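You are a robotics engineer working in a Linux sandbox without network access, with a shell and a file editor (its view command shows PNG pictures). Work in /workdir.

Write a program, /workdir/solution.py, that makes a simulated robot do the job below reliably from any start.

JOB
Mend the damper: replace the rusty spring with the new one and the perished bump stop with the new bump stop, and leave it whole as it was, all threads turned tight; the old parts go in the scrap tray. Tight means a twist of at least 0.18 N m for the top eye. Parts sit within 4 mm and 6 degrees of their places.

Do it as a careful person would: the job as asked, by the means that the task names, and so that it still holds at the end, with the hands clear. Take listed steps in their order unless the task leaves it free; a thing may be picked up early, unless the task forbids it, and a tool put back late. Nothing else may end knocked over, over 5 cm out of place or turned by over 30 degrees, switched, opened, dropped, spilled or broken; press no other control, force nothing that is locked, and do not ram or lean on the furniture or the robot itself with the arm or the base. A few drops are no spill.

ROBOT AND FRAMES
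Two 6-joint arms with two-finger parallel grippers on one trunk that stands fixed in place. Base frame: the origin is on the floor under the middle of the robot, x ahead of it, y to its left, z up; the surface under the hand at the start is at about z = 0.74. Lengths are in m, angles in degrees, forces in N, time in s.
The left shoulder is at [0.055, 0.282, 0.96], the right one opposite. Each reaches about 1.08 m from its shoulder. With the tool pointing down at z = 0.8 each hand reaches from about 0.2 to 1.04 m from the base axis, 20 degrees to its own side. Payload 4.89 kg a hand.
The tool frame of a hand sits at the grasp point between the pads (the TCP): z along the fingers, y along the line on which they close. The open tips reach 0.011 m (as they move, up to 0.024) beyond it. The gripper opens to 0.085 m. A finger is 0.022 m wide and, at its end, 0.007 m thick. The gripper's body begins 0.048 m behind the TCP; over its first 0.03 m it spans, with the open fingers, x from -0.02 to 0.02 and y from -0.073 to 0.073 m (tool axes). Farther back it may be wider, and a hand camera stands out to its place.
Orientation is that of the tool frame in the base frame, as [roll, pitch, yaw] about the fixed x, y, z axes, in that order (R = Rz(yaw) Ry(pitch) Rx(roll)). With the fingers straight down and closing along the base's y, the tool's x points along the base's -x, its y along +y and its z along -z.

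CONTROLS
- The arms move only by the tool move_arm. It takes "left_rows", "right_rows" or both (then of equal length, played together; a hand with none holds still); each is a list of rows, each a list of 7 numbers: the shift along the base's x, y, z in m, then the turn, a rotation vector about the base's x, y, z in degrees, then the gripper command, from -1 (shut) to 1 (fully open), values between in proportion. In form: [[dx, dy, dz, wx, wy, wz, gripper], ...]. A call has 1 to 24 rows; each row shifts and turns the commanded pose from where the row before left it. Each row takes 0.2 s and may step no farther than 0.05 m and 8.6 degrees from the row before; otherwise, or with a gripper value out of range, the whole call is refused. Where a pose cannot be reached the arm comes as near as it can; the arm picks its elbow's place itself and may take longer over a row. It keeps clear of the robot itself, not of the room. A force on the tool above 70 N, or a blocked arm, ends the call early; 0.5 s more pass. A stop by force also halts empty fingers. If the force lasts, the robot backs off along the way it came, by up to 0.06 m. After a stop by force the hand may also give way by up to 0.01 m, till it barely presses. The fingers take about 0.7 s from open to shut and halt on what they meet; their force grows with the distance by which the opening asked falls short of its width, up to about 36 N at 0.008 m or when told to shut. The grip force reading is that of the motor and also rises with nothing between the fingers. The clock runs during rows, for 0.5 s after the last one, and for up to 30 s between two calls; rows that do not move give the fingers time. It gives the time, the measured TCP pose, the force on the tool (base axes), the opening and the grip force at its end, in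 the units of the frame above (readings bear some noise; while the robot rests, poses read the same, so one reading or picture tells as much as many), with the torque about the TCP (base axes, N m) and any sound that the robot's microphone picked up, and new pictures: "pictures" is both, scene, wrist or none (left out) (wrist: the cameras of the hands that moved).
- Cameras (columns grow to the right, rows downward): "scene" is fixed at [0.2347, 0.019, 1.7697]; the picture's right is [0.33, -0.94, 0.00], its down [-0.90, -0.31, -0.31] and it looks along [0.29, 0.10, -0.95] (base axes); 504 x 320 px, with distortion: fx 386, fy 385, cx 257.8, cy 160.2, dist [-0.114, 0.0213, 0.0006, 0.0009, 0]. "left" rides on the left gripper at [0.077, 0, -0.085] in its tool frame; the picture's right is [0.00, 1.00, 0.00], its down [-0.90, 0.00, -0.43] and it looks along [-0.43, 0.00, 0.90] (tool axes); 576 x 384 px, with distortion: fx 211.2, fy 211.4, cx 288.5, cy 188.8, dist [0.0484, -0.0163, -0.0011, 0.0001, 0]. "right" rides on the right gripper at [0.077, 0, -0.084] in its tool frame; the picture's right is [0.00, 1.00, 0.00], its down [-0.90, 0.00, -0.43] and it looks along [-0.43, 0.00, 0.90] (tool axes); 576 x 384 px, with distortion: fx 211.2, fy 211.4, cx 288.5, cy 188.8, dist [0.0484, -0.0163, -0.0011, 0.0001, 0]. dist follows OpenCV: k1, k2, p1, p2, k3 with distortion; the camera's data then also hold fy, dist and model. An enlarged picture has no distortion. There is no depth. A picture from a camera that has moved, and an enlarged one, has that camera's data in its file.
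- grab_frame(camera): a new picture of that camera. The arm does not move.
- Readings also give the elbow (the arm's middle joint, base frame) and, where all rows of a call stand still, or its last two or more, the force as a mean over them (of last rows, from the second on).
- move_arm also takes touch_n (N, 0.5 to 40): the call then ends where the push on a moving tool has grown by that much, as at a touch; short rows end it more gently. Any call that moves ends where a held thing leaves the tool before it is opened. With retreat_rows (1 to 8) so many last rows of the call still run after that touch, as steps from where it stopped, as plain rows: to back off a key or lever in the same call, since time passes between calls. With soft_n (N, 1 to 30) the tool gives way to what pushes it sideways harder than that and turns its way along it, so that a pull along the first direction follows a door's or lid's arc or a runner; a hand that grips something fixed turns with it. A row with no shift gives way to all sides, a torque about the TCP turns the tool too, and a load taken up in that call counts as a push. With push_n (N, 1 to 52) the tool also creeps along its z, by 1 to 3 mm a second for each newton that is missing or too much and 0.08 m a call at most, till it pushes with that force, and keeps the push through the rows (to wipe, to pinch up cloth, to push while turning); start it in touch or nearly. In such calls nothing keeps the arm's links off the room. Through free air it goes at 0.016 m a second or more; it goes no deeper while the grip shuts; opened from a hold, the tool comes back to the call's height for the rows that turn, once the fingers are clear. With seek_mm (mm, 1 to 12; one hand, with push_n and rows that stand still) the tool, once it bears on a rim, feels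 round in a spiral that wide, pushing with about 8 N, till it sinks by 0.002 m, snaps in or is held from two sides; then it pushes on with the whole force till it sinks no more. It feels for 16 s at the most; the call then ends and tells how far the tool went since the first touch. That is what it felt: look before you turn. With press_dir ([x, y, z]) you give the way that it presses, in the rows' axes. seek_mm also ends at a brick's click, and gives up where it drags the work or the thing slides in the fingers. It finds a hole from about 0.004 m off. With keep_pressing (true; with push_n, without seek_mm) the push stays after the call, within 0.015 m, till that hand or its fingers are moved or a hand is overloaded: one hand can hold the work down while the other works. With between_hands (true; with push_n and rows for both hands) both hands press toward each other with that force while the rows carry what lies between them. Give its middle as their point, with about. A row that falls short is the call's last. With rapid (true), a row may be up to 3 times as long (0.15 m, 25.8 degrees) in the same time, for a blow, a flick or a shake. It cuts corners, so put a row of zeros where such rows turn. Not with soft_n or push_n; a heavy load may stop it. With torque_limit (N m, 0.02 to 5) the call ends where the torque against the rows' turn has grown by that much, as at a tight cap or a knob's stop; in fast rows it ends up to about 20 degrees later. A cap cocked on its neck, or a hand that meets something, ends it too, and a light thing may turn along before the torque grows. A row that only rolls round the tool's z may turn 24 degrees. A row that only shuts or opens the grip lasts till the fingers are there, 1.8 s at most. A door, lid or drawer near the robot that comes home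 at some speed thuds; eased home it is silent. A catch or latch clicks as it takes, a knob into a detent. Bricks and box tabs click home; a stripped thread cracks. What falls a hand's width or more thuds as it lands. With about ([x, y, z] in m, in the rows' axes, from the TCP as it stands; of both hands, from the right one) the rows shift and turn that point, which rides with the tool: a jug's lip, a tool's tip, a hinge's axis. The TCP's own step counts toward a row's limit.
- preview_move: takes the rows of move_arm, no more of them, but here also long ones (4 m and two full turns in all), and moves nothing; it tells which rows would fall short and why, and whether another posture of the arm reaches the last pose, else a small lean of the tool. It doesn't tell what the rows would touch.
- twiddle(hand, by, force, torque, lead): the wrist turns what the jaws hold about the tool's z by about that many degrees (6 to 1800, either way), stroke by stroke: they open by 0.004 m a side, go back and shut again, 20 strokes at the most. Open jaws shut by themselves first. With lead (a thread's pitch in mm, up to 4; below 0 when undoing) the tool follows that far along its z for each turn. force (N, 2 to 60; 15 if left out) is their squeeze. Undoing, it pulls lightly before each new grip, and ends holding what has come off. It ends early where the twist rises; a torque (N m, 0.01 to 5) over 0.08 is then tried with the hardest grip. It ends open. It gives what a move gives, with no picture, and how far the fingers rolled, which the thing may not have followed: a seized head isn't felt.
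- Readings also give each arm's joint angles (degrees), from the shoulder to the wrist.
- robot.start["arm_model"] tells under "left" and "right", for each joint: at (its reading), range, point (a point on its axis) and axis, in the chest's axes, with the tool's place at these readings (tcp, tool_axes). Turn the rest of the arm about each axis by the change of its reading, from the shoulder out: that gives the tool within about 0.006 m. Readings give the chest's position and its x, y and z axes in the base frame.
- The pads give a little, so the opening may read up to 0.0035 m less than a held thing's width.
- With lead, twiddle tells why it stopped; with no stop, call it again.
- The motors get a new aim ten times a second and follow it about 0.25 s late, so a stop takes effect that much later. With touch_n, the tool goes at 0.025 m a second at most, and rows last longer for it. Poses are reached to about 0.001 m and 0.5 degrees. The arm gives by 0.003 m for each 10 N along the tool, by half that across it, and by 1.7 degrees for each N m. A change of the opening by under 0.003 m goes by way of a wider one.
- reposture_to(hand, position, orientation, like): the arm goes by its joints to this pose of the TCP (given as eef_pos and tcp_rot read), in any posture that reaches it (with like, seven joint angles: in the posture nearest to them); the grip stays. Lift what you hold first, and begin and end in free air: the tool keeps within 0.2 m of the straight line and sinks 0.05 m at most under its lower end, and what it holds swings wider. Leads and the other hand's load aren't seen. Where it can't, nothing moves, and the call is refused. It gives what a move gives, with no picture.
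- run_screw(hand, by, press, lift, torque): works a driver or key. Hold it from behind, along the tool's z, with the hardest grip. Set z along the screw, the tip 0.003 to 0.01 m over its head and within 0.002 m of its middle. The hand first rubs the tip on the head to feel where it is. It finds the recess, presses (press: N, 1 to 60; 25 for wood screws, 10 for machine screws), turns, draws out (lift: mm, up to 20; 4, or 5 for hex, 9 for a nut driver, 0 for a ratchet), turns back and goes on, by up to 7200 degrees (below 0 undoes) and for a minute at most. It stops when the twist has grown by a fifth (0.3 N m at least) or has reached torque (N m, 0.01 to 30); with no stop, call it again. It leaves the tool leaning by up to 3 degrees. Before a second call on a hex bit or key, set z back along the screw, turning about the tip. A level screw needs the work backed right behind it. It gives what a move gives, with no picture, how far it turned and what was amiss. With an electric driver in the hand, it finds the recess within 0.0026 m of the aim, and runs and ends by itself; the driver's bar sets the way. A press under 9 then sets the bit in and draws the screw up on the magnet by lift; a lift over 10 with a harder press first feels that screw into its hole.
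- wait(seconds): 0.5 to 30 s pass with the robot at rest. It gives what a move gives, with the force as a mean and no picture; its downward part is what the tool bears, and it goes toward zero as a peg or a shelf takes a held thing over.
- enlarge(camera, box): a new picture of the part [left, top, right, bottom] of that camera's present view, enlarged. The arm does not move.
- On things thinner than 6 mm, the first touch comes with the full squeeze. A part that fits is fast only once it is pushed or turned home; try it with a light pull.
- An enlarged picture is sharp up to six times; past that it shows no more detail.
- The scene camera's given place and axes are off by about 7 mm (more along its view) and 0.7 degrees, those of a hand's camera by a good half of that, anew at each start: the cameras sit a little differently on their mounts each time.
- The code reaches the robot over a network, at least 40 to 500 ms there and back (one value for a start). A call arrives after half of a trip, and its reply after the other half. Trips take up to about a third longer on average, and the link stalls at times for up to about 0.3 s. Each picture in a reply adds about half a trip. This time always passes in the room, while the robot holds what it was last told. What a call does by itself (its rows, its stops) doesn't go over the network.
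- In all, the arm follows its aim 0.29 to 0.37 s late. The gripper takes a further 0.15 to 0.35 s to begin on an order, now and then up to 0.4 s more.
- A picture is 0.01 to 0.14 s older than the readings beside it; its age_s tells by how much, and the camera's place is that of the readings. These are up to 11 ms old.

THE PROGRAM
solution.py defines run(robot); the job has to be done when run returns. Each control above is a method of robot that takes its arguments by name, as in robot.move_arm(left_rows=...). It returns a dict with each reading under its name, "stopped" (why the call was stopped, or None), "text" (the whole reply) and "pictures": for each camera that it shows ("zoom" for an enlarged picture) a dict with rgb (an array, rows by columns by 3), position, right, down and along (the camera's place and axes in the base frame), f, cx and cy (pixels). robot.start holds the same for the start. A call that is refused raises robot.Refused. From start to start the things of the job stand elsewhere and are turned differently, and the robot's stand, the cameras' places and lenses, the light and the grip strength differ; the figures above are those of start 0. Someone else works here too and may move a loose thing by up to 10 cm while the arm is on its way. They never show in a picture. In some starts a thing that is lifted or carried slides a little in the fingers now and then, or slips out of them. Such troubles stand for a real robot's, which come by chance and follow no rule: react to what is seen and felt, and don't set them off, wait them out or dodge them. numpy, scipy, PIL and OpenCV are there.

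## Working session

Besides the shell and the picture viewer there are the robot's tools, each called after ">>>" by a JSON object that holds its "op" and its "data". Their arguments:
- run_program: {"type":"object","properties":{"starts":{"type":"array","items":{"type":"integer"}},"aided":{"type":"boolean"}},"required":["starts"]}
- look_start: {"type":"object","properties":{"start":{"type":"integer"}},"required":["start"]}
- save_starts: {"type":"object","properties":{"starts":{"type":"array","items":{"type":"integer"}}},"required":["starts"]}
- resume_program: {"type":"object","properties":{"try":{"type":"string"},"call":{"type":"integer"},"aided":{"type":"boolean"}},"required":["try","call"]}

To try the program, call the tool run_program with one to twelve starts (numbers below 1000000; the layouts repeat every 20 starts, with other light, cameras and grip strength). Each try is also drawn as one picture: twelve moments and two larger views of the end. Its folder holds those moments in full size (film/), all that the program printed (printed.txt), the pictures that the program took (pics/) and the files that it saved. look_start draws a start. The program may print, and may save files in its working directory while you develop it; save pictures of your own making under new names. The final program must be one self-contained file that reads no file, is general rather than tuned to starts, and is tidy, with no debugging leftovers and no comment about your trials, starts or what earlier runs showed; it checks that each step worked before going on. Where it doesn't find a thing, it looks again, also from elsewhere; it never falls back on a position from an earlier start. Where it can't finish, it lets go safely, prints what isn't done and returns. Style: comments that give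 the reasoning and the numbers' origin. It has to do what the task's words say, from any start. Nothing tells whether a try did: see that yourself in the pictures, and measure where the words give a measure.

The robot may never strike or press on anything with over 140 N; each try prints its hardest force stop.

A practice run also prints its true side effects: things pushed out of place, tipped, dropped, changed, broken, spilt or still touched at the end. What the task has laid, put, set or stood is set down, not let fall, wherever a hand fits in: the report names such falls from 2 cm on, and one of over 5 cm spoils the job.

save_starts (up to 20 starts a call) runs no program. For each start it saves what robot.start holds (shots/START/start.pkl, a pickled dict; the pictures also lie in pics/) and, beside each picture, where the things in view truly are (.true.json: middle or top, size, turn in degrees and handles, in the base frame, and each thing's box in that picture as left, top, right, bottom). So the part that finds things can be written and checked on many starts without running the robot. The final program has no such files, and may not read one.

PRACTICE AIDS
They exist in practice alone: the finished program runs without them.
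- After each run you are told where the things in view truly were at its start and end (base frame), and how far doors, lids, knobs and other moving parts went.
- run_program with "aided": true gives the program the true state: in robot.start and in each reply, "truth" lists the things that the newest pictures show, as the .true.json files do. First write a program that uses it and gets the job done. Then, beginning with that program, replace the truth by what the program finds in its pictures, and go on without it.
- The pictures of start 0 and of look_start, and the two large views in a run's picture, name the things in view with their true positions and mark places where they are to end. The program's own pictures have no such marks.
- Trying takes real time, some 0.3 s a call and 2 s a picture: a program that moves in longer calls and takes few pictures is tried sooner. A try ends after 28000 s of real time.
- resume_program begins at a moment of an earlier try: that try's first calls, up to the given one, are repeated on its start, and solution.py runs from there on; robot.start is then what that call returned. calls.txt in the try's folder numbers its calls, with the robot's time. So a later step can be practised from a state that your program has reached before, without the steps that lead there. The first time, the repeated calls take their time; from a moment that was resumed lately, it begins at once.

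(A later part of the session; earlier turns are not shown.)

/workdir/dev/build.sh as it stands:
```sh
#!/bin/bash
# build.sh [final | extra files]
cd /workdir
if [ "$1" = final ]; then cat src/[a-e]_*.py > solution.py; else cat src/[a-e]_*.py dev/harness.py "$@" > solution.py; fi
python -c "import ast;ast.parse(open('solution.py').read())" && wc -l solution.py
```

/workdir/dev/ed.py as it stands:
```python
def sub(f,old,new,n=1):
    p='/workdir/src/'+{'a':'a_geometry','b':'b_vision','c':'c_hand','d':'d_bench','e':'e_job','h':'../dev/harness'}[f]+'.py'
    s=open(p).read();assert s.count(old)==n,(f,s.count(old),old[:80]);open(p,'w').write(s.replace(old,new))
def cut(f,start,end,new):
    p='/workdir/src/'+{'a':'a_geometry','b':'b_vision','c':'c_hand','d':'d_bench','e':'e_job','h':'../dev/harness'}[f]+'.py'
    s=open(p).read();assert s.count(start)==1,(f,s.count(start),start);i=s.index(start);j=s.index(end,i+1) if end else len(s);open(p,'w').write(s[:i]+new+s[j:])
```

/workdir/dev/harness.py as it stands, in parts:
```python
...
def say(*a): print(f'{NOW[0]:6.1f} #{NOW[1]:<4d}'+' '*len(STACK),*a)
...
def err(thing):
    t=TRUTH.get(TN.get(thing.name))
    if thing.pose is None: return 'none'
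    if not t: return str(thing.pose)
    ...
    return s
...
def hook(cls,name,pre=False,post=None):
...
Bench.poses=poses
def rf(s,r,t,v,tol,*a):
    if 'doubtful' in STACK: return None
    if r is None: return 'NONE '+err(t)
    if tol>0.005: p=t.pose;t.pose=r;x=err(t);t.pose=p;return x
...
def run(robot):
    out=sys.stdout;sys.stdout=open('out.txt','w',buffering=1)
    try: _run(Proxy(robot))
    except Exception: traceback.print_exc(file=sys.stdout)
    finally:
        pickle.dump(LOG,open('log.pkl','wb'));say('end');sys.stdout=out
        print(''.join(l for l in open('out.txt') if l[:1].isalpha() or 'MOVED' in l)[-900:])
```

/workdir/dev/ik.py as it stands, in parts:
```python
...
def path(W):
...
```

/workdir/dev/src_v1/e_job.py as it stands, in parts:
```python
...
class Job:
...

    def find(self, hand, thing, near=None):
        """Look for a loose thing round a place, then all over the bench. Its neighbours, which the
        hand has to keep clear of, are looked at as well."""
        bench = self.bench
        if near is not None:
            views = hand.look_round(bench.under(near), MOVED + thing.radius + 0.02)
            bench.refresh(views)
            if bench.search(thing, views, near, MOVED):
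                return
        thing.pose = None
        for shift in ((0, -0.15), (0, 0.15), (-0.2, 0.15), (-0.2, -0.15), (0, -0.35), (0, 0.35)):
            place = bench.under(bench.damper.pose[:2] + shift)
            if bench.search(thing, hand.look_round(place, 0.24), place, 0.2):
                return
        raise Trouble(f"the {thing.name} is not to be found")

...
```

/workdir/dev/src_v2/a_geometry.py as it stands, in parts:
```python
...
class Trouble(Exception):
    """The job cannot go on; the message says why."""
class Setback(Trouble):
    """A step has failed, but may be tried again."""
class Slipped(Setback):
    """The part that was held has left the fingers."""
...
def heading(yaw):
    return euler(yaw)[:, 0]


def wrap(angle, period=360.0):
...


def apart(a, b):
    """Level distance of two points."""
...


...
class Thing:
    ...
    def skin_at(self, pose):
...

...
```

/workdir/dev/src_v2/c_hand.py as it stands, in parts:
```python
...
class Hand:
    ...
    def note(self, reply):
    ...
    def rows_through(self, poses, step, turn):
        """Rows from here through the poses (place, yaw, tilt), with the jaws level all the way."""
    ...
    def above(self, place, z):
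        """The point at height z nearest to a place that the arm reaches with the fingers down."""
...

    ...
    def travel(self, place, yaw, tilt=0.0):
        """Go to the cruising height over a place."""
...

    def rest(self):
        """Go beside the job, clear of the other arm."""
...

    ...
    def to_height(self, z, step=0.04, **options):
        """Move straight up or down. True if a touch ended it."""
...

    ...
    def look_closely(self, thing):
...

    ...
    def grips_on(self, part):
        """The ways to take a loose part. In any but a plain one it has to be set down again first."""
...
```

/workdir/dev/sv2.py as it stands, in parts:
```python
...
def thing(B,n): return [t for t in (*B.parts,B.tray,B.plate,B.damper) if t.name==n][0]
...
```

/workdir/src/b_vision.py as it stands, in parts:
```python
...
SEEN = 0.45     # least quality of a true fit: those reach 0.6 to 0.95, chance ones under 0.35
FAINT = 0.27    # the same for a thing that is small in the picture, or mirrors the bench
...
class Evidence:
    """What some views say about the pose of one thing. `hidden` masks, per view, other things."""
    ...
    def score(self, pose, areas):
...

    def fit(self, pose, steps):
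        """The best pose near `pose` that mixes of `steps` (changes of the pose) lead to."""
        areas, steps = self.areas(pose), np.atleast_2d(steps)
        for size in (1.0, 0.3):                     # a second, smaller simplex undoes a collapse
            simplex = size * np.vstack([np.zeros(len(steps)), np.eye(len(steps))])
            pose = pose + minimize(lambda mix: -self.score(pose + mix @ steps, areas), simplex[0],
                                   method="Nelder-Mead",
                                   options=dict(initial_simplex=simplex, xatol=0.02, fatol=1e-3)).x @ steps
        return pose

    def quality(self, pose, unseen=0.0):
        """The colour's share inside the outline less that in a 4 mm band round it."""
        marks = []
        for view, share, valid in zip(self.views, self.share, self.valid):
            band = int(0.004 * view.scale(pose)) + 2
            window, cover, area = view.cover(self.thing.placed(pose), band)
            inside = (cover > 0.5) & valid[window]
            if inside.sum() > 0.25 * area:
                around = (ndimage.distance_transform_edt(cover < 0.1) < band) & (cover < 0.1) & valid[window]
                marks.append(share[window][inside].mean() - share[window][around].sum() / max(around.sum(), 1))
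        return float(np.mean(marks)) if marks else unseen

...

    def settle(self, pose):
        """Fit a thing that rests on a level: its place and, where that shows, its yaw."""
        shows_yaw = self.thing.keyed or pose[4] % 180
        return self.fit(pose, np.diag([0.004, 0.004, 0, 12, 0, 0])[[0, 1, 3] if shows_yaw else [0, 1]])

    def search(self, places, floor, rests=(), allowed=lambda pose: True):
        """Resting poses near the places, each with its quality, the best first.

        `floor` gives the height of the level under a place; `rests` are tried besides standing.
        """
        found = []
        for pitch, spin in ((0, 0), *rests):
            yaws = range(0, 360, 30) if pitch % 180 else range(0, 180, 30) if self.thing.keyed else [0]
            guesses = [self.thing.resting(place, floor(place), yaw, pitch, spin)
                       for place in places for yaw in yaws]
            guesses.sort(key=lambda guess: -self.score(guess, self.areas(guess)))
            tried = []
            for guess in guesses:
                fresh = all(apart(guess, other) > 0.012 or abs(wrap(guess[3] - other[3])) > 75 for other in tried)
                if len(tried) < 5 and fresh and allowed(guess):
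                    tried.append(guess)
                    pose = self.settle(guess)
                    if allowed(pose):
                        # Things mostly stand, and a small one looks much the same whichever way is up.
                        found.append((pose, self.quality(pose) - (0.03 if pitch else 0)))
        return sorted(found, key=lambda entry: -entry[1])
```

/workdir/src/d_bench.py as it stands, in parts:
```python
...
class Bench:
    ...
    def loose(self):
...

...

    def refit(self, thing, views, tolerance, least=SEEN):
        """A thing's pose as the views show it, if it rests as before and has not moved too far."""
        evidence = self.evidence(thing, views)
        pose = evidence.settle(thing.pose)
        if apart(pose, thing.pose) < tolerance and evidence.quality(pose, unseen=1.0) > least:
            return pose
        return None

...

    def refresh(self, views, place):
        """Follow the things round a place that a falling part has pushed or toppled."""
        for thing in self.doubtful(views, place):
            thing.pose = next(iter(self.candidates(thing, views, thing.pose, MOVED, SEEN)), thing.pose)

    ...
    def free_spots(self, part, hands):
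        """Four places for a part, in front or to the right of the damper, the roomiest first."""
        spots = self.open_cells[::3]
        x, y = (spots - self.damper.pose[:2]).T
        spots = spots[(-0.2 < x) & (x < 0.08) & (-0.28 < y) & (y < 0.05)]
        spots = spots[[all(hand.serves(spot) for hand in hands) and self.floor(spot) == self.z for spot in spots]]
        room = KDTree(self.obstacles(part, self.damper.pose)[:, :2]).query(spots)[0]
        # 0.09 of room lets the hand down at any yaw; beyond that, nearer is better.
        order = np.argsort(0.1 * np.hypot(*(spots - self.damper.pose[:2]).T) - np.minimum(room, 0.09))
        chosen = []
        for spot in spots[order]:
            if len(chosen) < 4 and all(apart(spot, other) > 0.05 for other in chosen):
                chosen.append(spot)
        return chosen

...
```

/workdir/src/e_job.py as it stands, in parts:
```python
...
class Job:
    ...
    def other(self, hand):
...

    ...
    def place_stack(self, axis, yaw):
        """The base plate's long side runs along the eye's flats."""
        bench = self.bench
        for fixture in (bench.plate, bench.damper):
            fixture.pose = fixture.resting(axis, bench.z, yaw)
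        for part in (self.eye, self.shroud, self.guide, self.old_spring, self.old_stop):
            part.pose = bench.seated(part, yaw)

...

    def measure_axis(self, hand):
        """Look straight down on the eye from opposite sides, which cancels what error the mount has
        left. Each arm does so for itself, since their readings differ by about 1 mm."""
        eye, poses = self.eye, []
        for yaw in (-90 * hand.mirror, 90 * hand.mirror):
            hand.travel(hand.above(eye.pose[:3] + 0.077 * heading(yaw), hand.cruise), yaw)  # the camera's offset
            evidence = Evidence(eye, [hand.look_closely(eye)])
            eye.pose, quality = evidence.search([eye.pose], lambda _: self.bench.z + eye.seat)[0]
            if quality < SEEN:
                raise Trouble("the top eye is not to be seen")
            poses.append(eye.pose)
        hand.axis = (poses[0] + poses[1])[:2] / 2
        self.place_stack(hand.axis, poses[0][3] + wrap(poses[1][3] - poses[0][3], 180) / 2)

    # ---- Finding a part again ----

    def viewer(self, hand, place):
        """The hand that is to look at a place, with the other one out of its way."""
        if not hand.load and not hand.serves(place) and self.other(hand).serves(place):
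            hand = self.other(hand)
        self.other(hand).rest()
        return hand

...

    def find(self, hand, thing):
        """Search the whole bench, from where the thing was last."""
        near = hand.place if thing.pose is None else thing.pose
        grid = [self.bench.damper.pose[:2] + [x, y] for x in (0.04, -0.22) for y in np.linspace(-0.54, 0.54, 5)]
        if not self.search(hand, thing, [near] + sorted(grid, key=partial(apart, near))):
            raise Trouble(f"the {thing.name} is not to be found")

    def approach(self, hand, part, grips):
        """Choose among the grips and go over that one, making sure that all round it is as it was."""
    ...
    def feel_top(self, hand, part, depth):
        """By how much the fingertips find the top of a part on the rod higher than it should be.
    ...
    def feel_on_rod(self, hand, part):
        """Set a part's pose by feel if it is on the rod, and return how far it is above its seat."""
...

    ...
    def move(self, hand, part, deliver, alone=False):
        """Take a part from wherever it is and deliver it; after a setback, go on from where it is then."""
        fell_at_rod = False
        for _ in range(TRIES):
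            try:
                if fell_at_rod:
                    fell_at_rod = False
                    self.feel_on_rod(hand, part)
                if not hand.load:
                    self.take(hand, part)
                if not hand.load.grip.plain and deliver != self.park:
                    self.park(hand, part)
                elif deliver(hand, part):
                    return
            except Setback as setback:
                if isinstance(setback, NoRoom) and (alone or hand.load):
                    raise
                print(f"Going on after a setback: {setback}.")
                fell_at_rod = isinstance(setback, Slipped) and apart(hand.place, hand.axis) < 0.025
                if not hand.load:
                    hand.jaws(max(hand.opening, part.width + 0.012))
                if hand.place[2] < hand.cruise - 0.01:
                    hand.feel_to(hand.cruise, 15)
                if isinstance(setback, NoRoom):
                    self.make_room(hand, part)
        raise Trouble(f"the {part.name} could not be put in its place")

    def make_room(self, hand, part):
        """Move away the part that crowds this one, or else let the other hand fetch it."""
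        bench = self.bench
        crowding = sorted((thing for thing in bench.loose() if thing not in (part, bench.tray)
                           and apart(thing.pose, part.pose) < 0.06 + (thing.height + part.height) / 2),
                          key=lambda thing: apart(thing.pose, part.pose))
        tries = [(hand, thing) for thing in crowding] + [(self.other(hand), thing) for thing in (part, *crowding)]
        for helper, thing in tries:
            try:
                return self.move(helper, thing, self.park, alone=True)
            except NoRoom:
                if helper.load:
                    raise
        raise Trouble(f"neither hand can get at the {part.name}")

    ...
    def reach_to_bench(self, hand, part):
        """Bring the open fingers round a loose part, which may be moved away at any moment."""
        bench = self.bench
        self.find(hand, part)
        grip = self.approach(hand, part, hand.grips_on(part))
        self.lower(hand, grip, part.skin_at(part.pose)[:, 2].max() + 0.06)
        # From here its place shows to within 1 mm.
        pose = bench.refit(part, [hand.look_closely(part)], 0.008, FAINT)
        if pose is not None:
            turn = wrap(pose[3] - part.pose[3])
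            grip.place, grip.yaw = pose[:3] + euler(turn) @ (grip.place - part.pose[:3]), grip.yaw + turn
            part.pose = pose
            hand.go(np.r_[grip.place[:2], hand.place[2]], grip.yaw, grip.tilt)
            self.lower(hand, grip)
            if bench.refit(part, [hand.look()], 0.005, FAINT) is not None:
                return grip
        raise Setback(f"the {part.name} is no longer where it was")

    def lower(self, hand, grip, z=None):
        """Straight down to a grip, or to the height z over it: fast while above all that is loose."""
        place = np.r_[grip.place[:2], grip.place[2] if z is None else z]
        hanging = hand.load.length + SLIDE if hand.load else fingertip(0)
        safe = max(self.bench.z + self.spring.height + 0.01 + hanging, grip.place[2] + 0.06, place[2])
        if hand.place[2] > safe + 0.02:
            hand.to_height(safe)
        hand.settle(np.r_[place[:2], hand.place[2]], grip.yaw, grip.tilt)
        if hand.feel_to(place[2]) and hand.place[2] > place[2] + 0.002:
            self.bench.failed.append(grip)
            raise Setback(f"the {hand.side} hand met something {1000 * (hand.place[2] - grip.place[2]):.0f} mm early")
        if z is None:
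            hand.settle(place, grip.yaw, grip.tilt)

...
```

View /workdir/pics/v.png

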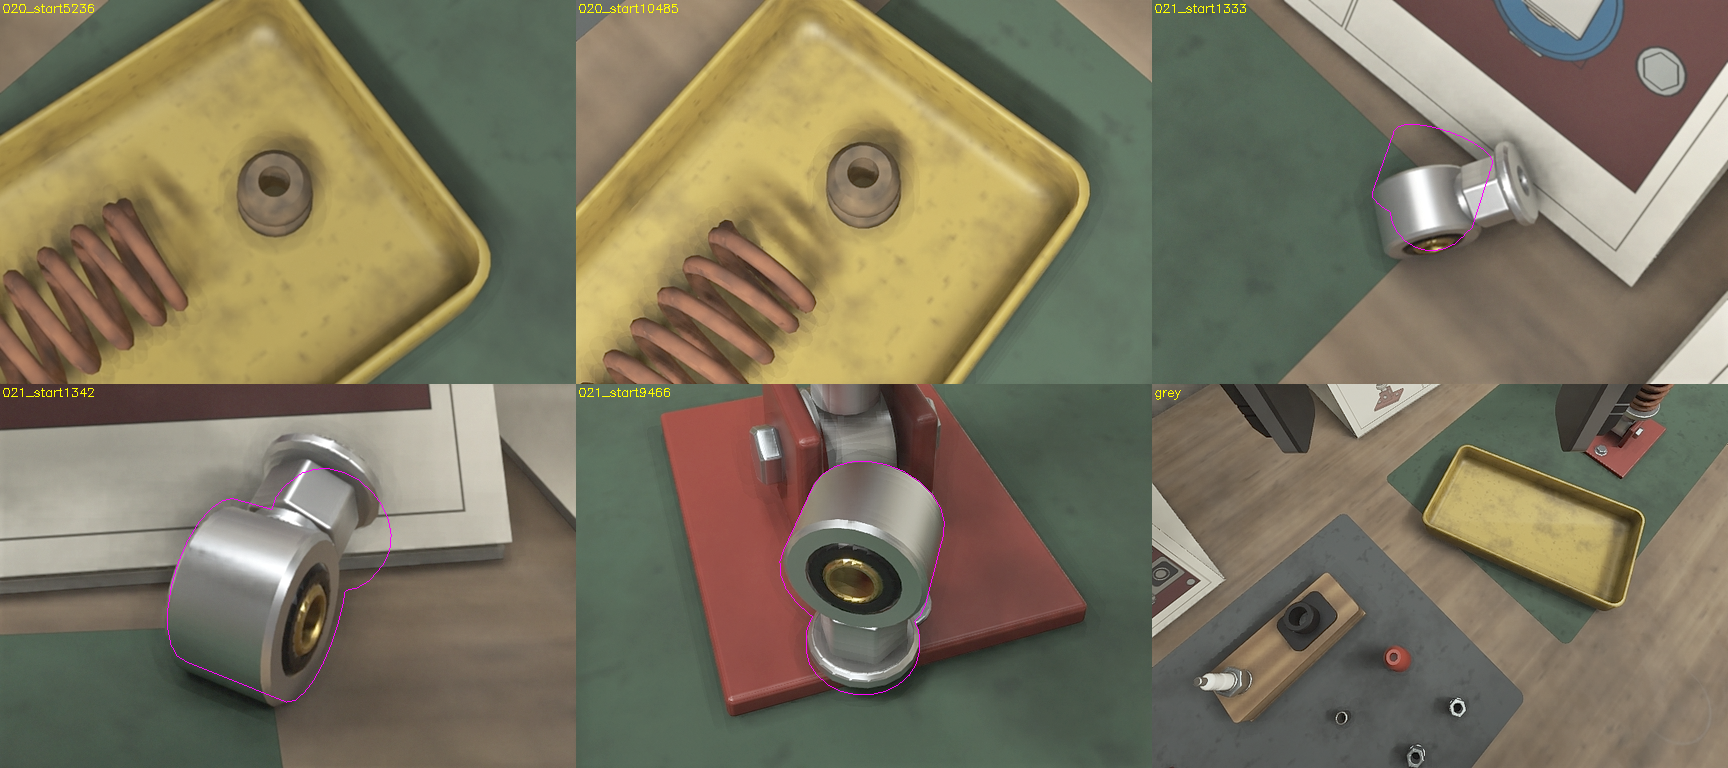

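```bash
cd /workdir && cat > /tmp/e2.py <<'E'
import sys;sys.path.insert(0,'/workdir/dev')
from ed import *
cut('b','    def fit(self, pose, steps):','    def quality(','''    def settle(self, pose, pull=0.0):
        """The best pose near `pose` for a thing on a level: its place and, where that shows, its yaw.
        `pull` is the score that a step of 4 mm or 12 degrees away from `pose` has to earn."""
        shows_yaw = self.thing.keyed or pose[4] % 180
        steps = np.diag([0.004, 0.004, 0, 12, 0, 0])[[0, 1, 3] if shows_yaw else [0, 1]]
        areas, mix = self.areas(pose), np.zeros(len(steps))
        for size in (1.0, 0.3):                     # a second, smaller simplex undoes a collapse
            simplex = np.vstack([mix, mix + size * np.eye(len(steps))])
            mix = minimize(lambda mix: pull * mix @ mix - self.score(pose + mix @ steps, areas), mix,
                           method="Nelder-Mead", options=dict(initial_simplex=simplex, xatol=0.02, fatol=1e-3)).x
        return pose + mix @ steps

''')
cut('b','''    def settle(self, pose):
''','    def search(','')
cut('d','    def refit(self','    def refresh(','''    def in_place(self, thing, views):
        """False if the views speak against a thing being where it was last seen."""
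        evidence = self.evidence(thing, views)
        pose = evidence.settle(thing.pose, pull=0.02)
        return apart(pose, thing.pose) < 0.006 and evidence.quality(pose, unseen=1.0) > FAINT

    def doubtful(self, views, place, but=None):
        """The loose things round a place that seem to have been moved."""
        return [thing for thing in self.loose() if thing is not but
                and apart(thing.pose, place) < 0.16 + thing.radius and not self.in_place(thing, views)]

''')
cut('e','''        bench = self.bench
        self.find(hand, part)
        grip = self.approach''','    def lower(','''        self.find(hand, part)
        grip = self.approach(hand, part, hand.grips_on(part))
        for z in (part.skin_at(part.pose)[:, 2].max() + 0.06, None):
            self.lower(hand, grip, z)
            if not self.bench.in_place(part, [hand.look_closely(part)]):
                self.bench.failed.append(grip)
                raise Setback(f"the {part.name} is no longer where it was")
        return grip

''')
cut('e','    def measure_axis(self, hand):','    # ---- Finding a part again','''    def sight_eye(self, hand, yaw):
        """The pose of the eye on the rod, seen from straight above; the camera is 77 mm behind the TCP."""
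        eye = self.eye
        hand.travel(hand.above(eye.pose[:3] + 0.077 * heading(yaw), hand.cruise), yaw)
        evidence = Evidence(eye, [hand.look_closely(eye)])
        pose, quality = evidence.search([eye.pose], lambda _: eye.pose[2] - eye.height / 2)[0]
        if quality < SEEN:
            raise Trouble("the top eye is not to be seen")
        return pose

    def measure_axis(self, hand):
        """Two looks from opposite sides cancel what error the camera's mount has left. Each arm
        measures for itself, since their readings differ by about 1 mm."""
        self.eye.pose = first = self.sight_eye(hand, -90 * hand.mirror)
        second = self.sight_eye(hand, 90 * hand.mirror)
        hand.axis = (first + second)[:2] / 2
        self.place_stack(hand.axis, first[3] + wrap(second[3] - first[3], 180) / 2)

''')
sub('e','''        fell_at_rod = False
        for _ in range(TRIES):
            try:
                if fell_at_rod:
                    fell_at_rod = False
                    self.feel_on_rod(hand, part)
''','''        fallen = False
        for _ in range(TRIES):
            try:
                if fallen:
                    fallen = False
                    self.recover(hand, part)
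''')
sub('e','''                fell_at_rod = isinstance(setback, Slipped) and apart(hand.place, hand.axis) < 0.025
''','''                fallen = isinstance(setback, Slipped)
''')
sub('e','''    def make_room(self, hand, part):''','''    def recover(self, hand, part):
        """Find a part that has slipped out: it may have fallen back on the rod, or bounced far."""
        place = hand.place
        self.other(hand).rest()
        if self.feel_on_rod(hand, part) is None:
            self.find(hand, part, place)
        elif part is self.eye:
            part.pose[3] = self.sight_eye(hand, 0)[3]

    def make_room(self, hand, part):''')
sub('e','''    def find(self, hand, thing):
        """Search the whole bench, from where the thing was last."""
        near = hand.place if thing.pose is None else thing.pose
''','''    def find(self, hand, thing, near=None):
        """Search the whole bench, beginning where the thing was last."""
        near = next(place for place in (near, thing.pose, hand.place) if place is not None)
''')
sub('d','''        # 0.09 of room lets the hand down at any yaw; beyond that, nearer is better.
        order = np.argsort(0.1 * np.hypot(*(spots - self.damper.pose[:2]).T) - np.minimum(room, 0.09))
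''','''        # 0.09 of room lets the hand down at any yaw; beyond that, near the damper and far from
        # the bench's front edge is better.
        x, y = (spots - self.damper.pose[:2]).T
        order = np.argsort(0.1 * (np.hypot(x, y) - np.minimum(x, 0)) - np.minimum(room, 0.09))
''')
cut('h','def rf(s,r,t,v,tol,*a):','_vinit=','''hook(Bench,'in_place',post=lambda s,r,t,v:None if r or 'doubtful' in STACK else err(t))
''')
sub('h','''print(''.join(l for l in open('out.txt') if l[:1].isalpha() or 'MOVED' in l)[-900:])''','''print(''.join(l.replace('Going on after a setback: ','') for l in open('out.txt') if l[:1].isalpha())[-260:])''')
E
python /tmp/e2.py && cat > dev/drops.py <<'E'


# ---- recovery practice (dev only): let go of parts during carries. DROPS = {name: [first carry, second carry]} ----
TRIES=60
RNG=np.random.default_rng(SEED);SINCE=[0]
def drop(job,hand,part):
    B=job.bench;D=B.damper.pose[:2]
    r=np.random.default_rng(int(RNG.integers(1e6))+int(abs(hand.mount[3])*1e8))
    to=D+(np.array([r.uniform(-.08,.05),r.uniform(-.2,-.08)]) if hand.side=='right' else np.array([r.uniform(-.08,.05),r.uniform(.08,.18)]))
    if apart(hand.place,D)>.05: hand.travel(to,hand.yaw);to=D
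    hand.to_height(hand.cruise)
    rows=hand.rows_through([(np.r_[to,hand.cruise],hand.yaw,hand.tilt)],.04,7)+[np.zeros(6)]*4
    k=int(r.integers(0,max(1,len(rows)-6)));c=min(1,2*(hand.width+.008)/.085-1)
    at=hand.place
    rep=hand.robot.move_arm(**{hand.side+'_rows':[[*map(float,x),float(c) if i>=k else -1.] for i,x in enumerate(rows)]});hand.note(rep)
    say('FORCED DROP',part.name,'from',(at[:2]-D)*1e3,'to',(to-D)*1e3,'row',k,'of',len(rows)-4,'D',D*1e3)
    SINCE[0]=0;hand.load=None;hand.robot.wait(seconds=2);raise Slipped(f'the {part.name} was dropped')
_move=Job.move;SEENP={};_take=Job.take
def take(job,h,p):
    SINCE[0]+=1
    if SINCE[0]>8: raise Trouble('dev: too many takes')
    return _take(job,h,p)
Job.take=take
def move(job,hand,part,deliver,alone=False):
    if alone: return _move(job,hand,part,deliver,alone)
    SINCE[0]=0;i=SEENP[part.name]=SEENP.get(part.name,-1)+1
    left=[(DROPS.get(part.name,[])+[0,0,0])[min(i,2)]]
    def d(h,p):
        if left[0]: left[0]-=1;drop(job,h,p)
        return deliver(h,p)
    _move(job,hand,part,d if left[0] else deliver)
    if STOP_AFTER==(part.name,i): raise Trouble('dev: done')
Job.move=move
E
cat > /tmp/x.py <<'E'
SEED=2;DROPS={'shroud':[2],'spring guide':[2]};STOP_AFTER=('spring guide',0)
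E
dev/build.sh /tmp/x.py dev/drops.py
```

```text
1517 solution.py
```

>>> {"op": "run_program", "data": {"starts": [0,1,3,4,6,8], "aided": true}}

```text
start 0: the program ran to its end; ended at 1153 s after 668 calls; force stops 0; side effects: hb bush tipped; hb bush tipped; hb bush was pushed out of place; hb bush was pushed out of place; picture: runs/022_start0/film.png
truly, at the start (base frame, m): new bump stop middle [0.585, -0.142, 0.75], turned -4.0 degrees; new spring middle [0.49, 0.062, 0.799], turned 68.0 degrees; blue shroud middle [0.555, 0.085, 0.893], turned -90.0 degrees; top eye middle [0.555, 0.085, 0.952], turned -90.0 degrees; rusty spring middle [0.555, 0.085, 0.861], turned -90.0 degrees; scrap top [0.546, 0.274, 0.744], turned -52.0 degrees; scrap tray middle [0.546, 0.274, 0.755], turned -52.0 degrees; rubber bush middle [0.475, -0.255, 0.751], turned -90.0 degrees; rubber bush middle [0.533, -0.255, 0.751], turned -90.0 degrees; plug cap middle [0.555, 0.45, 0.764], turned -90.0 degrees
truly, at the end (base frame, m): new bump stop middle [0.592, -0.167, 0.75], turned 14.0 degrees; new spring middle [0.49, 0.062, 0.799], turned 68.0 degrees; spring guide middle [0.425, -0.024, 0.748], turned 78.0 degrees; blue shroud middle [0.633, -0.055, 0.779], turned 76.0 degrees; top eye middle [0.525, -0.054, 0.761], turned -90.0 degrees; rusty spring middle [0.555, 0.085, 0.861], turned -88.0 degrees; scrap top [0.546, 0.274, 0.744], turned -52.0 degrees; head nut middle [0.49, 0.44, 0.749], turned -90.0 degrees; head nut middle [0.49, 0.49, 0.749], turned -90.0 degrees; wheel hub middle [0.525, -0.445, 0.768], turned -90.0 degrees; head nut middle [0.49, 0.54, 0.749], turned -90.0 degrees; rubber bush middle [0.48, -0.364, 0.75], turned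 171.0 degrees; plug cap middle [0.555, 0.45, 0.764], turned -90.0 degrees; head nut middle [0.49, 0.59, 0.749], turned -90.0 degrees; rubber bush middle [0.475, -0.315, 0.751], turned -90.0 degrees; hollow dowel middle [0.555, 0.515, 0.748], turned -90.0 degrees
.
Stopped: dev: too many takes.
Not done: take off the spring guide; lay the rusty spring in the tray; lay the old bump stop in the tray; fit the new bump stop; fit the new spring; fit the spring guide; fit the shroud; screw the top eye tight; check the tray.

start 1: the program ran to its end; ended at 422 s after 242 calls; force stops 0; side effects: none; picture: runs/022_start1/film.png
truly, at the start (base frame, m): new bump stop middle [0.45, -0.007, 0.75], turned -125.0 degrees; new spring middle [0.658, -0.013, 0.799], turned -31.0 degrees; blue shroud middle [0.555, -0.065, 0.893], turned -90.0 degrees; top eye middle [0.555, -0.065, 0.952], turned -90.0 degrees; rusty spring middle [0.555, -0.065, 0.861], turned -90.0 degrees; scrap top [0.524, 0.112, 0.744], turned -87.0 degrees; plug cap middle [0.555, 0.3, 0.764], turned -90.0 degrees; head nut middle [0.49, 0.29, 0.749], turned -90.0 degrees; scrap tray middle [0.524, 0.112, 0.755], turned -87.0 degrees; reed valve middle [0.635, 0.335, 0.771], turned -90.0 degrees
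truly, at the end (base frame, m): new bump stop middle [0.45, -0.007, 0.75], turned -125.0 degrees; new spring middle [0.485, -0.201, 0.799], turned -1.0 degrees; spring guide middle [0.555, -0.065, 0.921], turned -87.0 degrees; blue shroud middle [0.7, -0.118, 0.761], turned 3.0 degrees; top eye middle [0.583, -0.247, 0.75], turned 8.0 degrees; rusty spring middle [0.555, -0.065, 0.861], turned -86.0 degrees; perished bump stop middle [0.555, -0.065, 0.885], turned -90.0 degrees; scrap top [0.524, 0.112, 0.744], turned -87.0 degrees; rubber bush middle [0.475, -0.465, 0.751], turned -90.0 degrees; head nut middle [0.49, 0.44, 0.749], turned -90.0 degrees; rubber bush middle [0.475, -0.405, 0.751], turned -90.0 degrees; head nut middle [0.49, 0.39, 0.749], turned -90.0 degrees; head nut middle [0.49, 0.34, 0.749], turned -90.0 degrees; rubber bush middle [0.533, -0.465, 0.751], turned -90.0 degrees; rubber bush middle [0.533, -0.405, 0.751], turned -90.0 degrees; hollow dowel middle [0.555, 0.425, 0.748], turned -90.0 degrees
he shroud.
Not done: take off the shroud; take off the spring guide; lay the rusty spring in the tray; lay the old bump stop in the tray; fit the new bump stop; fit the new spring; fit the spring guide; fit the shroud; screw the top eye tight; check the tray.

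start 3: the program ran to its end; ended at 761 s after 439 calls; force stops 0; side effects: none; picture: runs/022_start3/film.png
truly, at the start (base frame, m): new bump stop middle [0.72, -0.17, 0.75], turned 72.0 degrees; new spring middle [0.657, -0.217, 0.799], turned 131.0 degrees; blue shroud middle [0.605, -0.115, 0.893], turned -90.0 degrees; top eye middle [0.605, -0.115, 0.952], turned -90.0 degrees; rusty spring middle [0.605, -0.115, 0.861], turned -90.0 degrees; scrap top [0.593, 0.078, 0.744], turned -66.0 degrees
truly, at the end (base frame, m): new spring middle [0.657, -0.217, 0.799], turned 131.0 degrees; spring guide middle [0.605, -0.115, 0.921], turned -87.0 degrees; blue shroud middle [0.525, -0.244, 0.761], turned 75.0 degrees; top eye middle [0.61, -0.314, 0.761], turned -90.0 degrees; rusty spring middle [0.605, -0.115, 0.861], turned -87.0 degrees; perished bump stop middle [0.605, -0.115, 0.885], turned -90.0 degrees; scrap top [0.593, 0.078, 0.744], turned -66.0 degrees; rubber bush middle [0.528, -0.458, 0.751], turned -94.0 degrees; rubber bush middle [0.525, -0.515, 0.751], turned -90.0 degrees; head nut middle [0.54, 0.34, 0.749], turned -90.0 degrees; rubber bush middle [0.583, -0.455, 0.751], turned -90.0 degrees; rubber bush middle [0.583, -0.515, 0.751], turned -90.0 degrees; head nut middle [0.54, 0.29, 0.749], turned -90.0 degrees; hollow dowel middle [0.605, 0.375, 0.748], turned -90.0 degrees; wheel hub middle [0.575, -0.645, 0.768], turned -90.0 degrees; spacer tube middle [0.645, -0.515, 0.757], turned -90.0 degrees
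any takes.
Not done: take off the shroud; take off the spring guide; lay the rusty spring in the tray; lay the old bump stop in the tray; fit the new bump stop; fit the new spring; fit the spring guide; fit the shroud; screw the top eye tight; check the tray.

start 4: the program ran to its end; ended at 1122 s after 632 calls; force stops 0; side effects: none; picture: runs/022_start4/film.png
truly, at the start (base frame, m): new bump stop middle [0.48, -0.027, 0.75], turned -72.0 degrees; new spring middle [0.585, -0.181, 0.799], turned 180.0 degrees; blue shroud middle [0.555, 0.035, 0.893], turned -90.0 degrees; top eye middle [0.555, 0.035, 0.952], turned -90.0 degrees; rusty spring middle [0.555, 0.035, 0.861], turned -90.0 degrees; scrap top [0.526, 0.168, 0.744], turned -61.0 degrees
truly, at the end (base frame, m): new bump stop middle [0.48, -0.027, 0.75], turned -72.0 degrees; new spring middle [0.585, -0.181, 0.799], turned 180.0 degrees; spring guide middle [0.481, -0.209, 0.748], turned 23.0 degrees; blue shroud middle [0.531, -0.099, 0.779], turned -121.0 degrees; top eye middle [0.628, -0.092, 0.761], turned -73.0 degrees; rusty spring middle [0.555, 0.035, 0.861], turned -87.0 degrees; scrap top [0.526, 0.168, 0.744], turned -61.0 degrees; head nut middle [0.49, 0.44, 0.749], turned -90.0 degrees; head nut middle [0.49, 0.49, 0.749], turned -90.0 degrees; wheel hub middle [0.525, -0.495, 0.768], turned -90.0 degrees; rubber bush middle [0.475, -0.365, 0.751], turned -90.0 degrees; head nut middle [0.49, 0.39, 0.749], turned -90.0 degrees; plug cap middle [0.555, 0.4, 0.764], turned -90.0 degrees; rubber bush middle [0.474, -0.306, 0.751], turned -85.0 degrees; rubber bush middle [0.533, -0.365, 0.751], turned -90.0 degrees; hollow dowel middle [0.555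, 0.465, 0.748], turned -90.0 degrees
as dropped.
Stopped: dev: done.
Not done: take off the spring guide; lay the rusty spring in the tray; lay the old bump stop in the tray; fit the new bump stop; fit the new spring; fit the spring guide; fit the shroud; screw the top eye tight; check the tray.

start 6: the program ran to its end; ended at 758 s after 375 calls; force stops 0; side effects: none; picture: runs/022_start6/film.png
truly, at the start (base frame, m): new bump stop middle [0.701, 0.041, 0.75], turned 10.0 degrees; new spring middle [0.687, -0.239, 0.799], turned -157.0 degrees; blue shroud middle [0.605, -0.015, 0.893], turned -90.0 degrees; top eye middle [0.605, -0.015, 0.952], turned -90.0 degrees; rusty spring middle [0.605, -0.015, 0.861], turned -90.0 degrees; scrap top [0.533, 0.132, 0.744], turned -68.0 degrees
truly, at the end (base frame, m): new bump stop middle [0.701, 0.041, 0.75], turned 10.0 degrees; new spring middle [0.687, -0.239, 0.799], turned -157.0 degrees; spring guide middle [0.58, -0.266, 0.748], turned 157.0 degrees; blue shroud middle [0.509, -0.141, 0.779], turned 62.0 degrees; top eye middle [0.617, -0.154, 0.761], turned -95.0 degrees; rusty spring middle [0.604, -0.015, 0.861], turned -86.0 degrees; perished bump stop middle [0.605, -0.015, 0.885], turned -90.0 degrees; scrap top [0.533, 0.132, 0.744], turned -68.0 degrees; rubber bush middle [0.525, -0.415, 0.751], turned -90.0 degrees; head nut middle [0.54, 0.44, 0.749], turned -90.0 degrees; head nut middle [0.54, 0.49, 0.749], turned -90.0 degrees; rubber bush middle [0.525, -0.355, 0.751], turned -90.0 degrees; head nut middle [0.54, 0.39, 0.749], turned -90.0 degrees; wheel hub middle [0.575, -0.545, 0.768], turned -90.0 degrees; head nut middle [0.54, 0.34, 0.749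], turned -90.0 degrees; rubber bush middle [0.583, -0.415, 0.751], turned -90.0 degrees
as dropped.
Stopped: dev: done.
Not done: take off the spring guide; lay the rusty spring in the tray; lay the old bump stop in the tray; fit the new bump stop; fit the new spring; fit the spring guide; fit the shroud; screw the top eye tight; check the tray.

start 8: the program ran to its end; ended at 594 s after 310 calls; force stops 0; side effects: none; picture: runs/022_start8/film.png
truly, at the start (base frame, m): new bump stop middle [0.612, -0.147, 0.75], turned -156.0 degrees; new spring middle [0.712, -0.162, 0.799], turned -157.0 degrees; blue shroud middle [0.605, -0.015, 0.893], turned -90.0 degrees; top eye middle [0.605, -0.015, 0.952], turned -90.0 degrees; rusty spring middle [0.605, -0.015, 0.861], turned -90.0 degrees; scrap top [0.525, 0.174, 0.744], turned -85.0 degrees
truly, at the end (base frame, m): new bump stop middle [0.612, -0.147, 0.75], turned -156.0 degrees; new spring middle [0.712, -0.162, 0.799], turned -157.0 degrees; spring guide middle [0.605, -0.015, 0.921], turned -80.0 degrees; blue shroud middle [0.636, 0.104, 0.762], turned 121.0 degrees; top eye middle [0.635, -0.249, 0.761], turned 90.0 degrees; rusty spring middle [0.604, -0.015, 0.861], turned -83.0 degrees; perished bump stop middle [0.605, -0.015, 0.885], turned -90.0 degrees; scrap top [0.525, 0.176, 0.744], turned -84.0 degrees; rubber bush middle [0.525, -0.415, 0.751], turned -90.0 degrees; head nut middle [0.54, 0.44, 0.749], turned -90.0 degrees; head nut middle [0.54, 0.49, 0.749], turned -90.0 degrees; rubber bush middle [0.525, -0.355, 0.751], turned -90.0 degrees; head nut middle [0.54, 0.39, 0.749], turned -90.0 degrees; wheel hub middle [0.575, -0.545, 0.768],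 turned -90.0 degrees; head nut middle [0.54, 0.34, 0.749], turned -90.0 degrees; rubber bush middle [0.583, -0.415, 0.751], turned -90.0 degrees
any takes.
Not done: take off the shroud; take off the spring guide; lay the rusty spring in the tray; lay the old bump stop in the tray; fit the new bump stop; fit the new spring; fit the spring guide; fit the shroud; screw the top eye tight; check the tray.
```

```bash
cd /workdir; cat > dev/lo.sh <<'E'
#!/bin/bash
# lo.sh run start [pattern to begin at] : compact log
sed -n "/${3:-FORCED}/,\$p" runs/$1_start$2/out.txt | grep -v -E "^Not done|feel_top.*->   $|withdraw| end$|heard: thud$" | sed -E 's/^ *[0-9.]+ //; s/ +/ /g; s/Going on after a setback/SB/; s/(right|left) (top|spring|new|old|rusty|shroud)/\1 \2/; s/0.2500 0.2700 //; s/0.1300 0.4500 //; s/\.0([],])/\1/g; s/; the commanded.*//; s/ cpu .*//' | cut -c1-150
E
chmod +x dev/lo.sh; for s in 0 1 3; do echo == $s; dev/lo.sh 022 $s; done
```

```text
== 0
#148 FORCED DROP shroud from [ 0.3 -0.1] to [ 42.5 -115.7] row 1 of 4 D [555.8 84.8]
SB: the shroud was dropped.
#156 feel_top right shroud 0.0030 -> -0.0024 
SB: the fingers closed to 35 mm on the shroud.
#171 candidates shroud -> [] true [0.517, -0.31, 0.761] 
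#175 candidates shroud -> [] true [0.517, -0.31, 0.761] 
#179 candidates shroud -> [] true [0.517, -0.31, 0.761] 
#183 doubtful -> new bump stop err [-6.1 25.6 0. ] rest [0. 0.] tilt 90 
#183 candidates new bump stop -> [[592, -166, 284, 90, 0]] true [0.592, -0.167, 0.75] 
#183 candidates shroud -> [[518, -311, 63, 90, 0]] true [0.517, -0.31, 0.761] 
#187 search right shroud -> True err [ 1.3 -0.1 0.8] rest [90. 0.] tilt 90 q 0.86@90 0.86@90 0.85@90 
#188 choose right shroud -> G([ 527.8 -290.9 772.2] y-116 t30 o66 d-60 p0) 
#206 take right shroud -> w 0.0429 
#207 choose right shroud -> G([415.7 -22.5 800.3] y165 t-60 o62 d0 p1) 
#225 search right shroud -> True err [ 1.4 0.4 -0.2] rest [0. 0.] tilt 0 q 0.70@0 0.30@90 0.30@90 
#229 search right shroud -> True err [ 1.3 0.3 -0.2] rest [0. 0.] tilt 0 q 0.70@0 0.31@90 0.30@90 
#230 choose right shroud -> G([428.3 -25.7 796. ] y45 t0 o66 d0 p1) 
#243 take right shroud -> w 0.0427 
#246 FORCED DROP shroud from [ 10.5 -164.2] to [0. 0.] row 0 of 5 D [555.8 84.8]
SB: the shroud was dropped.
#259 candidates shroud -> [[705, -31, 174, 90, 0]] true [0.705, -0.032, 0.762] 
#263 search right shroud -> True err [ 1.3 0.2 -0.2] rest [90. 0.] tilt 90 q 0.88@90 0.88@90 0.87@90 
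#267 search right shroud -> True err [ 1.2 0.1 -0.2] rest [90. 0.] tilt 90 q 0.88@90 0.88@90 0.87@90 
#268 choose right shroud -> G([718.5 -34.5 773.4] y6 t15 o78 d15 p0) 
#282 take right shroud -> w 0.0427 
#283 choose right shroud -> G([620.3 -48.2 773.4] y165 t15 o74 d0 p1) 
#286 doubtful -> new spring err [0.4 0.1 0. ] rest [0. 0.] tilt 0 
#290 confirm right new spring -> False err [0.4 0.1 0. ] rest [0. 0.] tilt 0 q 0.00@0 -0.03@90 -0.03@90 
#294 candidates new spring -> [] true [0.49, 0.062, 0.799] 
#294 search right new spring -> False err [0.4 0.1 0. ] rest [0. 0.] tilt 0 q 
#309 search right shroud -> True err [1. 0.3 0.8] rest [90. 0.] tilt 90 q 0.89@90 0.89@90 0.85@90 
#313 search right shroud -> True err [0.9 0.5 0.8] rest [90. 0.] tilt 90 q 0.89@90 0.89@90 0.85@90 
#314 choose right shroud -> G([618.9 -47.5 773.8] y-15 t0 o66 d0 p0) 
#328 take right shroud -> w 0.0426 
#329 choose right shroud -> G([615.3 -55.2 773.8] y0 t0 o62 d0 p1) 
#343 search right shroud -> True err [ 1.2 -0.3 0.8] rest [90. 0.] tilt 90 q 0.90@90 0.90@90 0.87@90 
#347 search right shroud -> True err [ 1.3 -0.1 0.8] rest [90. 0.] tilt 90 q 0.89@90 0.89@90 0.86@90 
#348 choose right shroud -> G([609.8 -55.1 772.2] y-0 t30 o66 d-60 p0) 
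#360 take right shroud -> w 0.0429 
#361 choose right shroud -> G([415.7 -22.5 800.3] y165 t-60 o62 d0 p1) 
#378 search right shroud -> True err [ 2. 0.6 -0.2] rest [0. 0.] tilt 0 q 0.70@0 0.30@90 0.30@90 
#382 search right shroud -> True err [ 1.6 0.5 -0.2] rest [0. 0.] tilt 0 q 0.69@0 0.30@90 0.30@90 
#383 choose right shroud -> G([427.6 -24.5 796. ] y45 t0 o66 d0 p1) 
#397 take right shroud -> w 0.0428 
#398 choose right shroud -> G([630.8 -55.2 796. ] y90 t0 o62 d0 p1) 
#413 search right shroud -> True err [ 0.6 0.5 -0.2] rest [0. 0.] tilt 0 q 0.85@0 0.37@90 0.37@90 
#413 > move right spring guide
#418 take right spring guide -> w 0.0357 
#420 FORCED DROP spring guide from [0.4 1.7] to [ 37.2 -169.9] row 0 of 5 D [555.8 84.8]
SB: the spring guide was dropped.
#432 MOVED spring guide [0.555, 0.085, 0.921] [0.492, -0.217, 0.748] tilt 0
#434 candidates spring guide -> [[492, -218, 0, 0, 0]] true [0.492, -0.217, 0.748] 
#438 search right spring guide -> True err [0.8 0.2 0.5] rest [0. 0.] tilt 0 q 0.90@0 0.76@53 0.76@53 
#442 search right spring guide -> True err [1. 0.1 0.5] rest [0. 0.] tilt 0 q 0.92@0 0.77@53 0.77@53 
#443 choose right spring guide -> G([ 493. -216.9 771. ] y75 t0 o58 d0 p1) 
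#458 take right spring guide -> w 0.0354 
#461 FORCED DROP spring guide from [ -53.8 -112.2] to [0. 0.] row 1 of 4 D [555.8 84.8]
SB: the spring guide was dropped.
#473 candidates spring guide -> [[547, -172, 0, 180, 0]] true [0.546, -0.17, 0.748] 
#477 search right spring guide -> True err [-0.7 0.2 0.5] rest [0. 0.] tilt 180 q 0.86@0 0.85@180 0.71@53 
#481 search right spring guide -> True err [-0.7 0.4 0.5] rest [0. 0.] tilt 180 q 0.87@0 0.85@180 0.72@53 
#482 choose right spring guide -> G([ 545.3 -169.6 771. ] y-30 t0 o58 d0 p1) 
SB: the fingers closed to 24 mm on the spring guide.
#502 search right spring guide -> True err [-0.8 0.3 -0.5] rest [0. 0.] tilt 180 q 0.85@0 0.84@180 0.72@53 
#503 choose right spring guide -> G([ 545.2 -169.7 771. ] y30 t0 o58 d0 p1) 
SB: the fingers closed to 24 mm on the spring guide.
#523 search right spring guide -> True err [0.6 0.1 0.5] rest [180. 0.] tilt 180 q 0.87@180 0.85@0 0.70@53 
#524 choose right spring guide -> G([ 538.4 -166.8 766. ] y-15 t45 o58 d-60 p0) 
#537 in_place spring guide -> False err [0.6 0.1 0.5] rest [180. 0.] tilt 180 
SB: the spring guide is no longer where it was.
#545 search right spring guide -> True err [-0.8 -0. 0.5] rest [0. 0.] tilt 180 q 0.87@0 0.86@180 0.73@53 
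#546 choose right spring guide -> G([ 545.2 -169. 771. ] y0 t0 o58 d0 p1) 
SB: the fingers closed to 22 mm on the spring guide.
#566 search right spring guide -> True err [-0.9 -0.1 0.5] rest [0. 0.] tilt 180 q 0.87@0 0.84@180 0.73@53 
#567 choose right spring guide -> G([ 545.1 -169.1 771. ] y150 t0 o58 d0 p1) 
SB: the fingers closed to 24 mm on the spring guide.
#590 search right spring guide -> True err [-0.7 0. 0.5] rest [0. 0.] tilt 180 q 0.87@0 0.85@180 0.72@53 
#591 choose right spring guide -> G([ 542.3 -168.2 767. ] y-15 t15 o58 d15 p0) 
#604 take right spring guide -> w 0.0351 
#605 choose right spring guide -> G([425.8 -28.3 767. ] y90 t15 o54 d0 p1) 
#619 search right spring guide -> True err [-0.2 0. 0.5] rest [0. 0.] tilt 180 q 0.87@0 0.86@180 0.73@53 
#623 search right spring guide -> True err [-0.1 0.1 0.5] rest [0. 0.] tilt 180 q 0.87@0 0.85@180 0.72@53 
#624 choose right spring guide -> G([424.9 -24.9 771. ] y45 t0 o58 d0 p1) 
SB: the fingers closed to 24 mm on the spring guide.
#646 search right spring guide -> True err [-0. -0.5 0.5] rest [0. 0.] tilt 180 q 0.87@0 0.84@180 0.73@53 
#647 choose right spring guide -> G([425. -24.5 771. ] y-45 t0 o58 d0 p1) 
SB: the fingers closed to 24 mm on the spring guide.
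Stopped: dev: too many takes.
== 1
#165 FORCED DROP shroud from [-0.9 1.6] to [ -0.4 -100.9] row 0 of 3 D [555.5 -64.9]
SB: the shroud was dropped.
#174 feel_top right shroud 0.0030 -> -0.0023 
SB: the fingers closed to 35 mm on the shroud.
#187 doubtful -> top eye err [-22. 42.1 10.9] rest [0. 0.] tilt 94 yaw 82.2 
#187 candidates top eye -> [[584, -248, 278, 94, 90]] true [0.583, -0.247, 0.75] 
#187 candidates shroud -> [[700, -118, 273, 90, 0]] true [0.7, -0.118, 0.761] 
#191 search right shroud -> True err [0.5 0. 0.7] rest [90. 0.] tilt 90 q 0.86@90 0.85@90 0.52@90 
SB: the right hand has no room for the shroud.
#192 > make_room right shroud
#192 > move right new spring True
#196 search right new spring -> True err [ 1. 0.5 -0.1] rest [0. 0.] tilt 0 q 0.93@0 0.35@90 0.35@90 
#197 choose right new spring -> G([659. -12.5 837.9] y60 t0 o57 d0 p1) 
#213 take right new spring -> w 0.0358 
#214 choose right new spring -> G([ 485.5 -199.9 837.9] y90 t0 o53 d0 p1) 
#229 search right new spring -> True err [ 0.2 0.8 -0.1] rest [0. 0.] tilt 0 q 0.95@0 0.27@90 0.27@90 
#233 search right shroud -> True err [0.7 0.2 0.7] rest [90. 0.] tilt 90 q 0.87@90 0.85@90 0.52@90 
SB: the right hand has no room for the shroud.
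#234 > make_room right shroud
#234 > move left shroud True
#239 search left shroud -> True err [-0.1 -1. 0.7] rest [90. 0.] tilt 90 q 0.84@90 0.83@90 0.49@90 
Stopped: neither hand can get at the shroud.
== 3
#143 FORCED DROP shroud from [0.8 1. ] to [ -65.8 -184.6] row 0 of 5 D [ 605. -114.2]
SB: the shroud was dropped.
#155 candidates shroud -> [[535, -407, 39, 90, 0]] true [0.534, -0.406, 0.762] 
#159 search right shroud -> True err [-0.4 -0.6 -0.2] rest [90. 0.] tilt 90 q 0.88@90 0.88@90 0.87@90 
#163 search right shroud -> True err [-0.3 -0.3 -0.2] rest [90. 0.] tilt 90 q 0.88@90 0.88@90 0.88@90 
#164 choose right shroud -> G([ 521.7 -416.1 773.8] y54 t0 o78 d0 p0) 
#174 take right shroud -> w 0.043 
#175 choose right shroud -> G([ 510.1 -240.2 773.8] y0 t0 o74 d0 p1) 
#190 search right shroud -> True err [0.4 0.9 0.8] rest [90. 0.] tilt 90 q 0.90@90 0.90@90 0.90@90 
#194 search right shroud -> True err [0.4 0.8 0.8] rest [90. 0.] tilt 90 q 0.90@90 0.90@90 0.89@90 
#195 choose right shroud -> G([ 543.9 -240.3 773.8] y-0 t0 o66 d0 p0) 
#208 take right shroud -> w 0.0427 
#209 choose right shroud -> G([ 510.1 -240.2 773.8] y165 t0 o62 d0 p1) 
#226 search right shroud -> True err [2.1 0.4 0.8] rest [90. 0.] tilt 90 q 0.85@90 0.85@90 0.85@90 
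#230 search right shroud -> True err [2.2 0.3 0.8] rest [90. 0.] tilt 90 q 0.85@90 0.85@90 0.85@90 
#231 choose right shroud -> G([ 542.2 -248.6 773.8] y-15 t0 o66 d0 p0) 
#244 take right shroud -> w 0.0429 
#245 choose right shroud -> G([ 510.1 -240.2 773.8] y165 t0 o62 d0 p1) 
#262 search right shroud -> True err [0.6 0.9 0.8] rest [90. 0.] tilt 90 q 0.90@90 0.90@90 0.90@90 
#266 search right shroud -> True err [0.7 1.2 0.8] rest [90. 0.] tilt 90 q 0.90@90 0.90@90 0.90@90 
#267 choose right shroud -> G([ 542.6 -248.8 773.8] y-15 t0 o66 d0 p0) 
#280 take right shroud -> w 0.0428 
#281 choose right shroud -> G([ 510.1 -240.2 773.8] y165 t0 o62 d0 p1) 
#298 search right shroud -> True err [2.9 0.5 0.8] rest [90. 0.] tilt 90 q 0.86@90 0.86@90 0.85@90 
#302 search right shroud -> True err [2.3 0.5 0.8] rest [90. 0.] tilt 90 q 0.85@90 0.85@90 0.85@90 
#303 choose right shroud -> G([ 542.3 -248.3 773.8] y-14 t0 o66 d0 p0) 
#313 take right shroud -> w 0.0428 
#314 choose right shroud -> G([ 510.1 -240.2 773.8] y165 t0 o62 d0 p1) 
#329 search right shroud -> True err [0.3 1.1 0.8] rest [90. 0.] tilt 90 q 0.90@90 0.90@90 0.89@90 
#333 search right shroud -> True err [0.4 1.1 0.8] rest [90. 0.] tilt 90 q 0.90@90 0.90@90 0.89@90 
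#334 choose right shroud -> G([ 541.4 -248.8 773.8] y-15 t0 o66 d0 p0) 
#346 take right shroud -> w 0.043 
#347 choose right shroud -> G([ 510.1 -240.2 773.8] y165 t0 o62 d0 p1) 
#363 search right shroud -> True err [2.4 0.1 0.8] rest [90. 0.] tilt 90 q 0.85@90 0.85@90 0.85@90 
#367 search right shroud -> True err [2.4 0.1 0.8] rest [90. 0.] tilt 90 q 0.85@90 0.85@90 0.85@90 
#368 choose right shroud -> G([ 542.4 -247.8 773.8] y-15 t0 o66 d0 p0) 
#384 take right shroud -> w 0.0428 
#385 choose right shroud -> G([ 510.1 -240.2 773.8] y165 t0 o62 d0 p1) 
#402 search right shroud -> True err [0.6 0.3 0.8] rest [90. 0.] tilt 90 q 0.90@90 0.90@90 0.90@90 
#406 search right shroud -> True err [0.7 0.3 0.8] rest [90. 0.] tilt 90 q 0.90@90 0.90@90 0.90@90 
#407 choose right shroud -> G([ 542.7 -247.6 773.8] y-14 t0 o66 d0 p0) 
#418 take right shroud -> w 0.0427 
#419 choose right shroud -> G([ 510.1 -240.2 773.8] y165 t0 o62 d0 p1) 
#436 search right shroud -> True err [2.3 0.6 0.8] rest [90. 0.] tilt 90 q 0.85@90 0.85@90 0.85@90 
Stopped: dev: too many takes.
```

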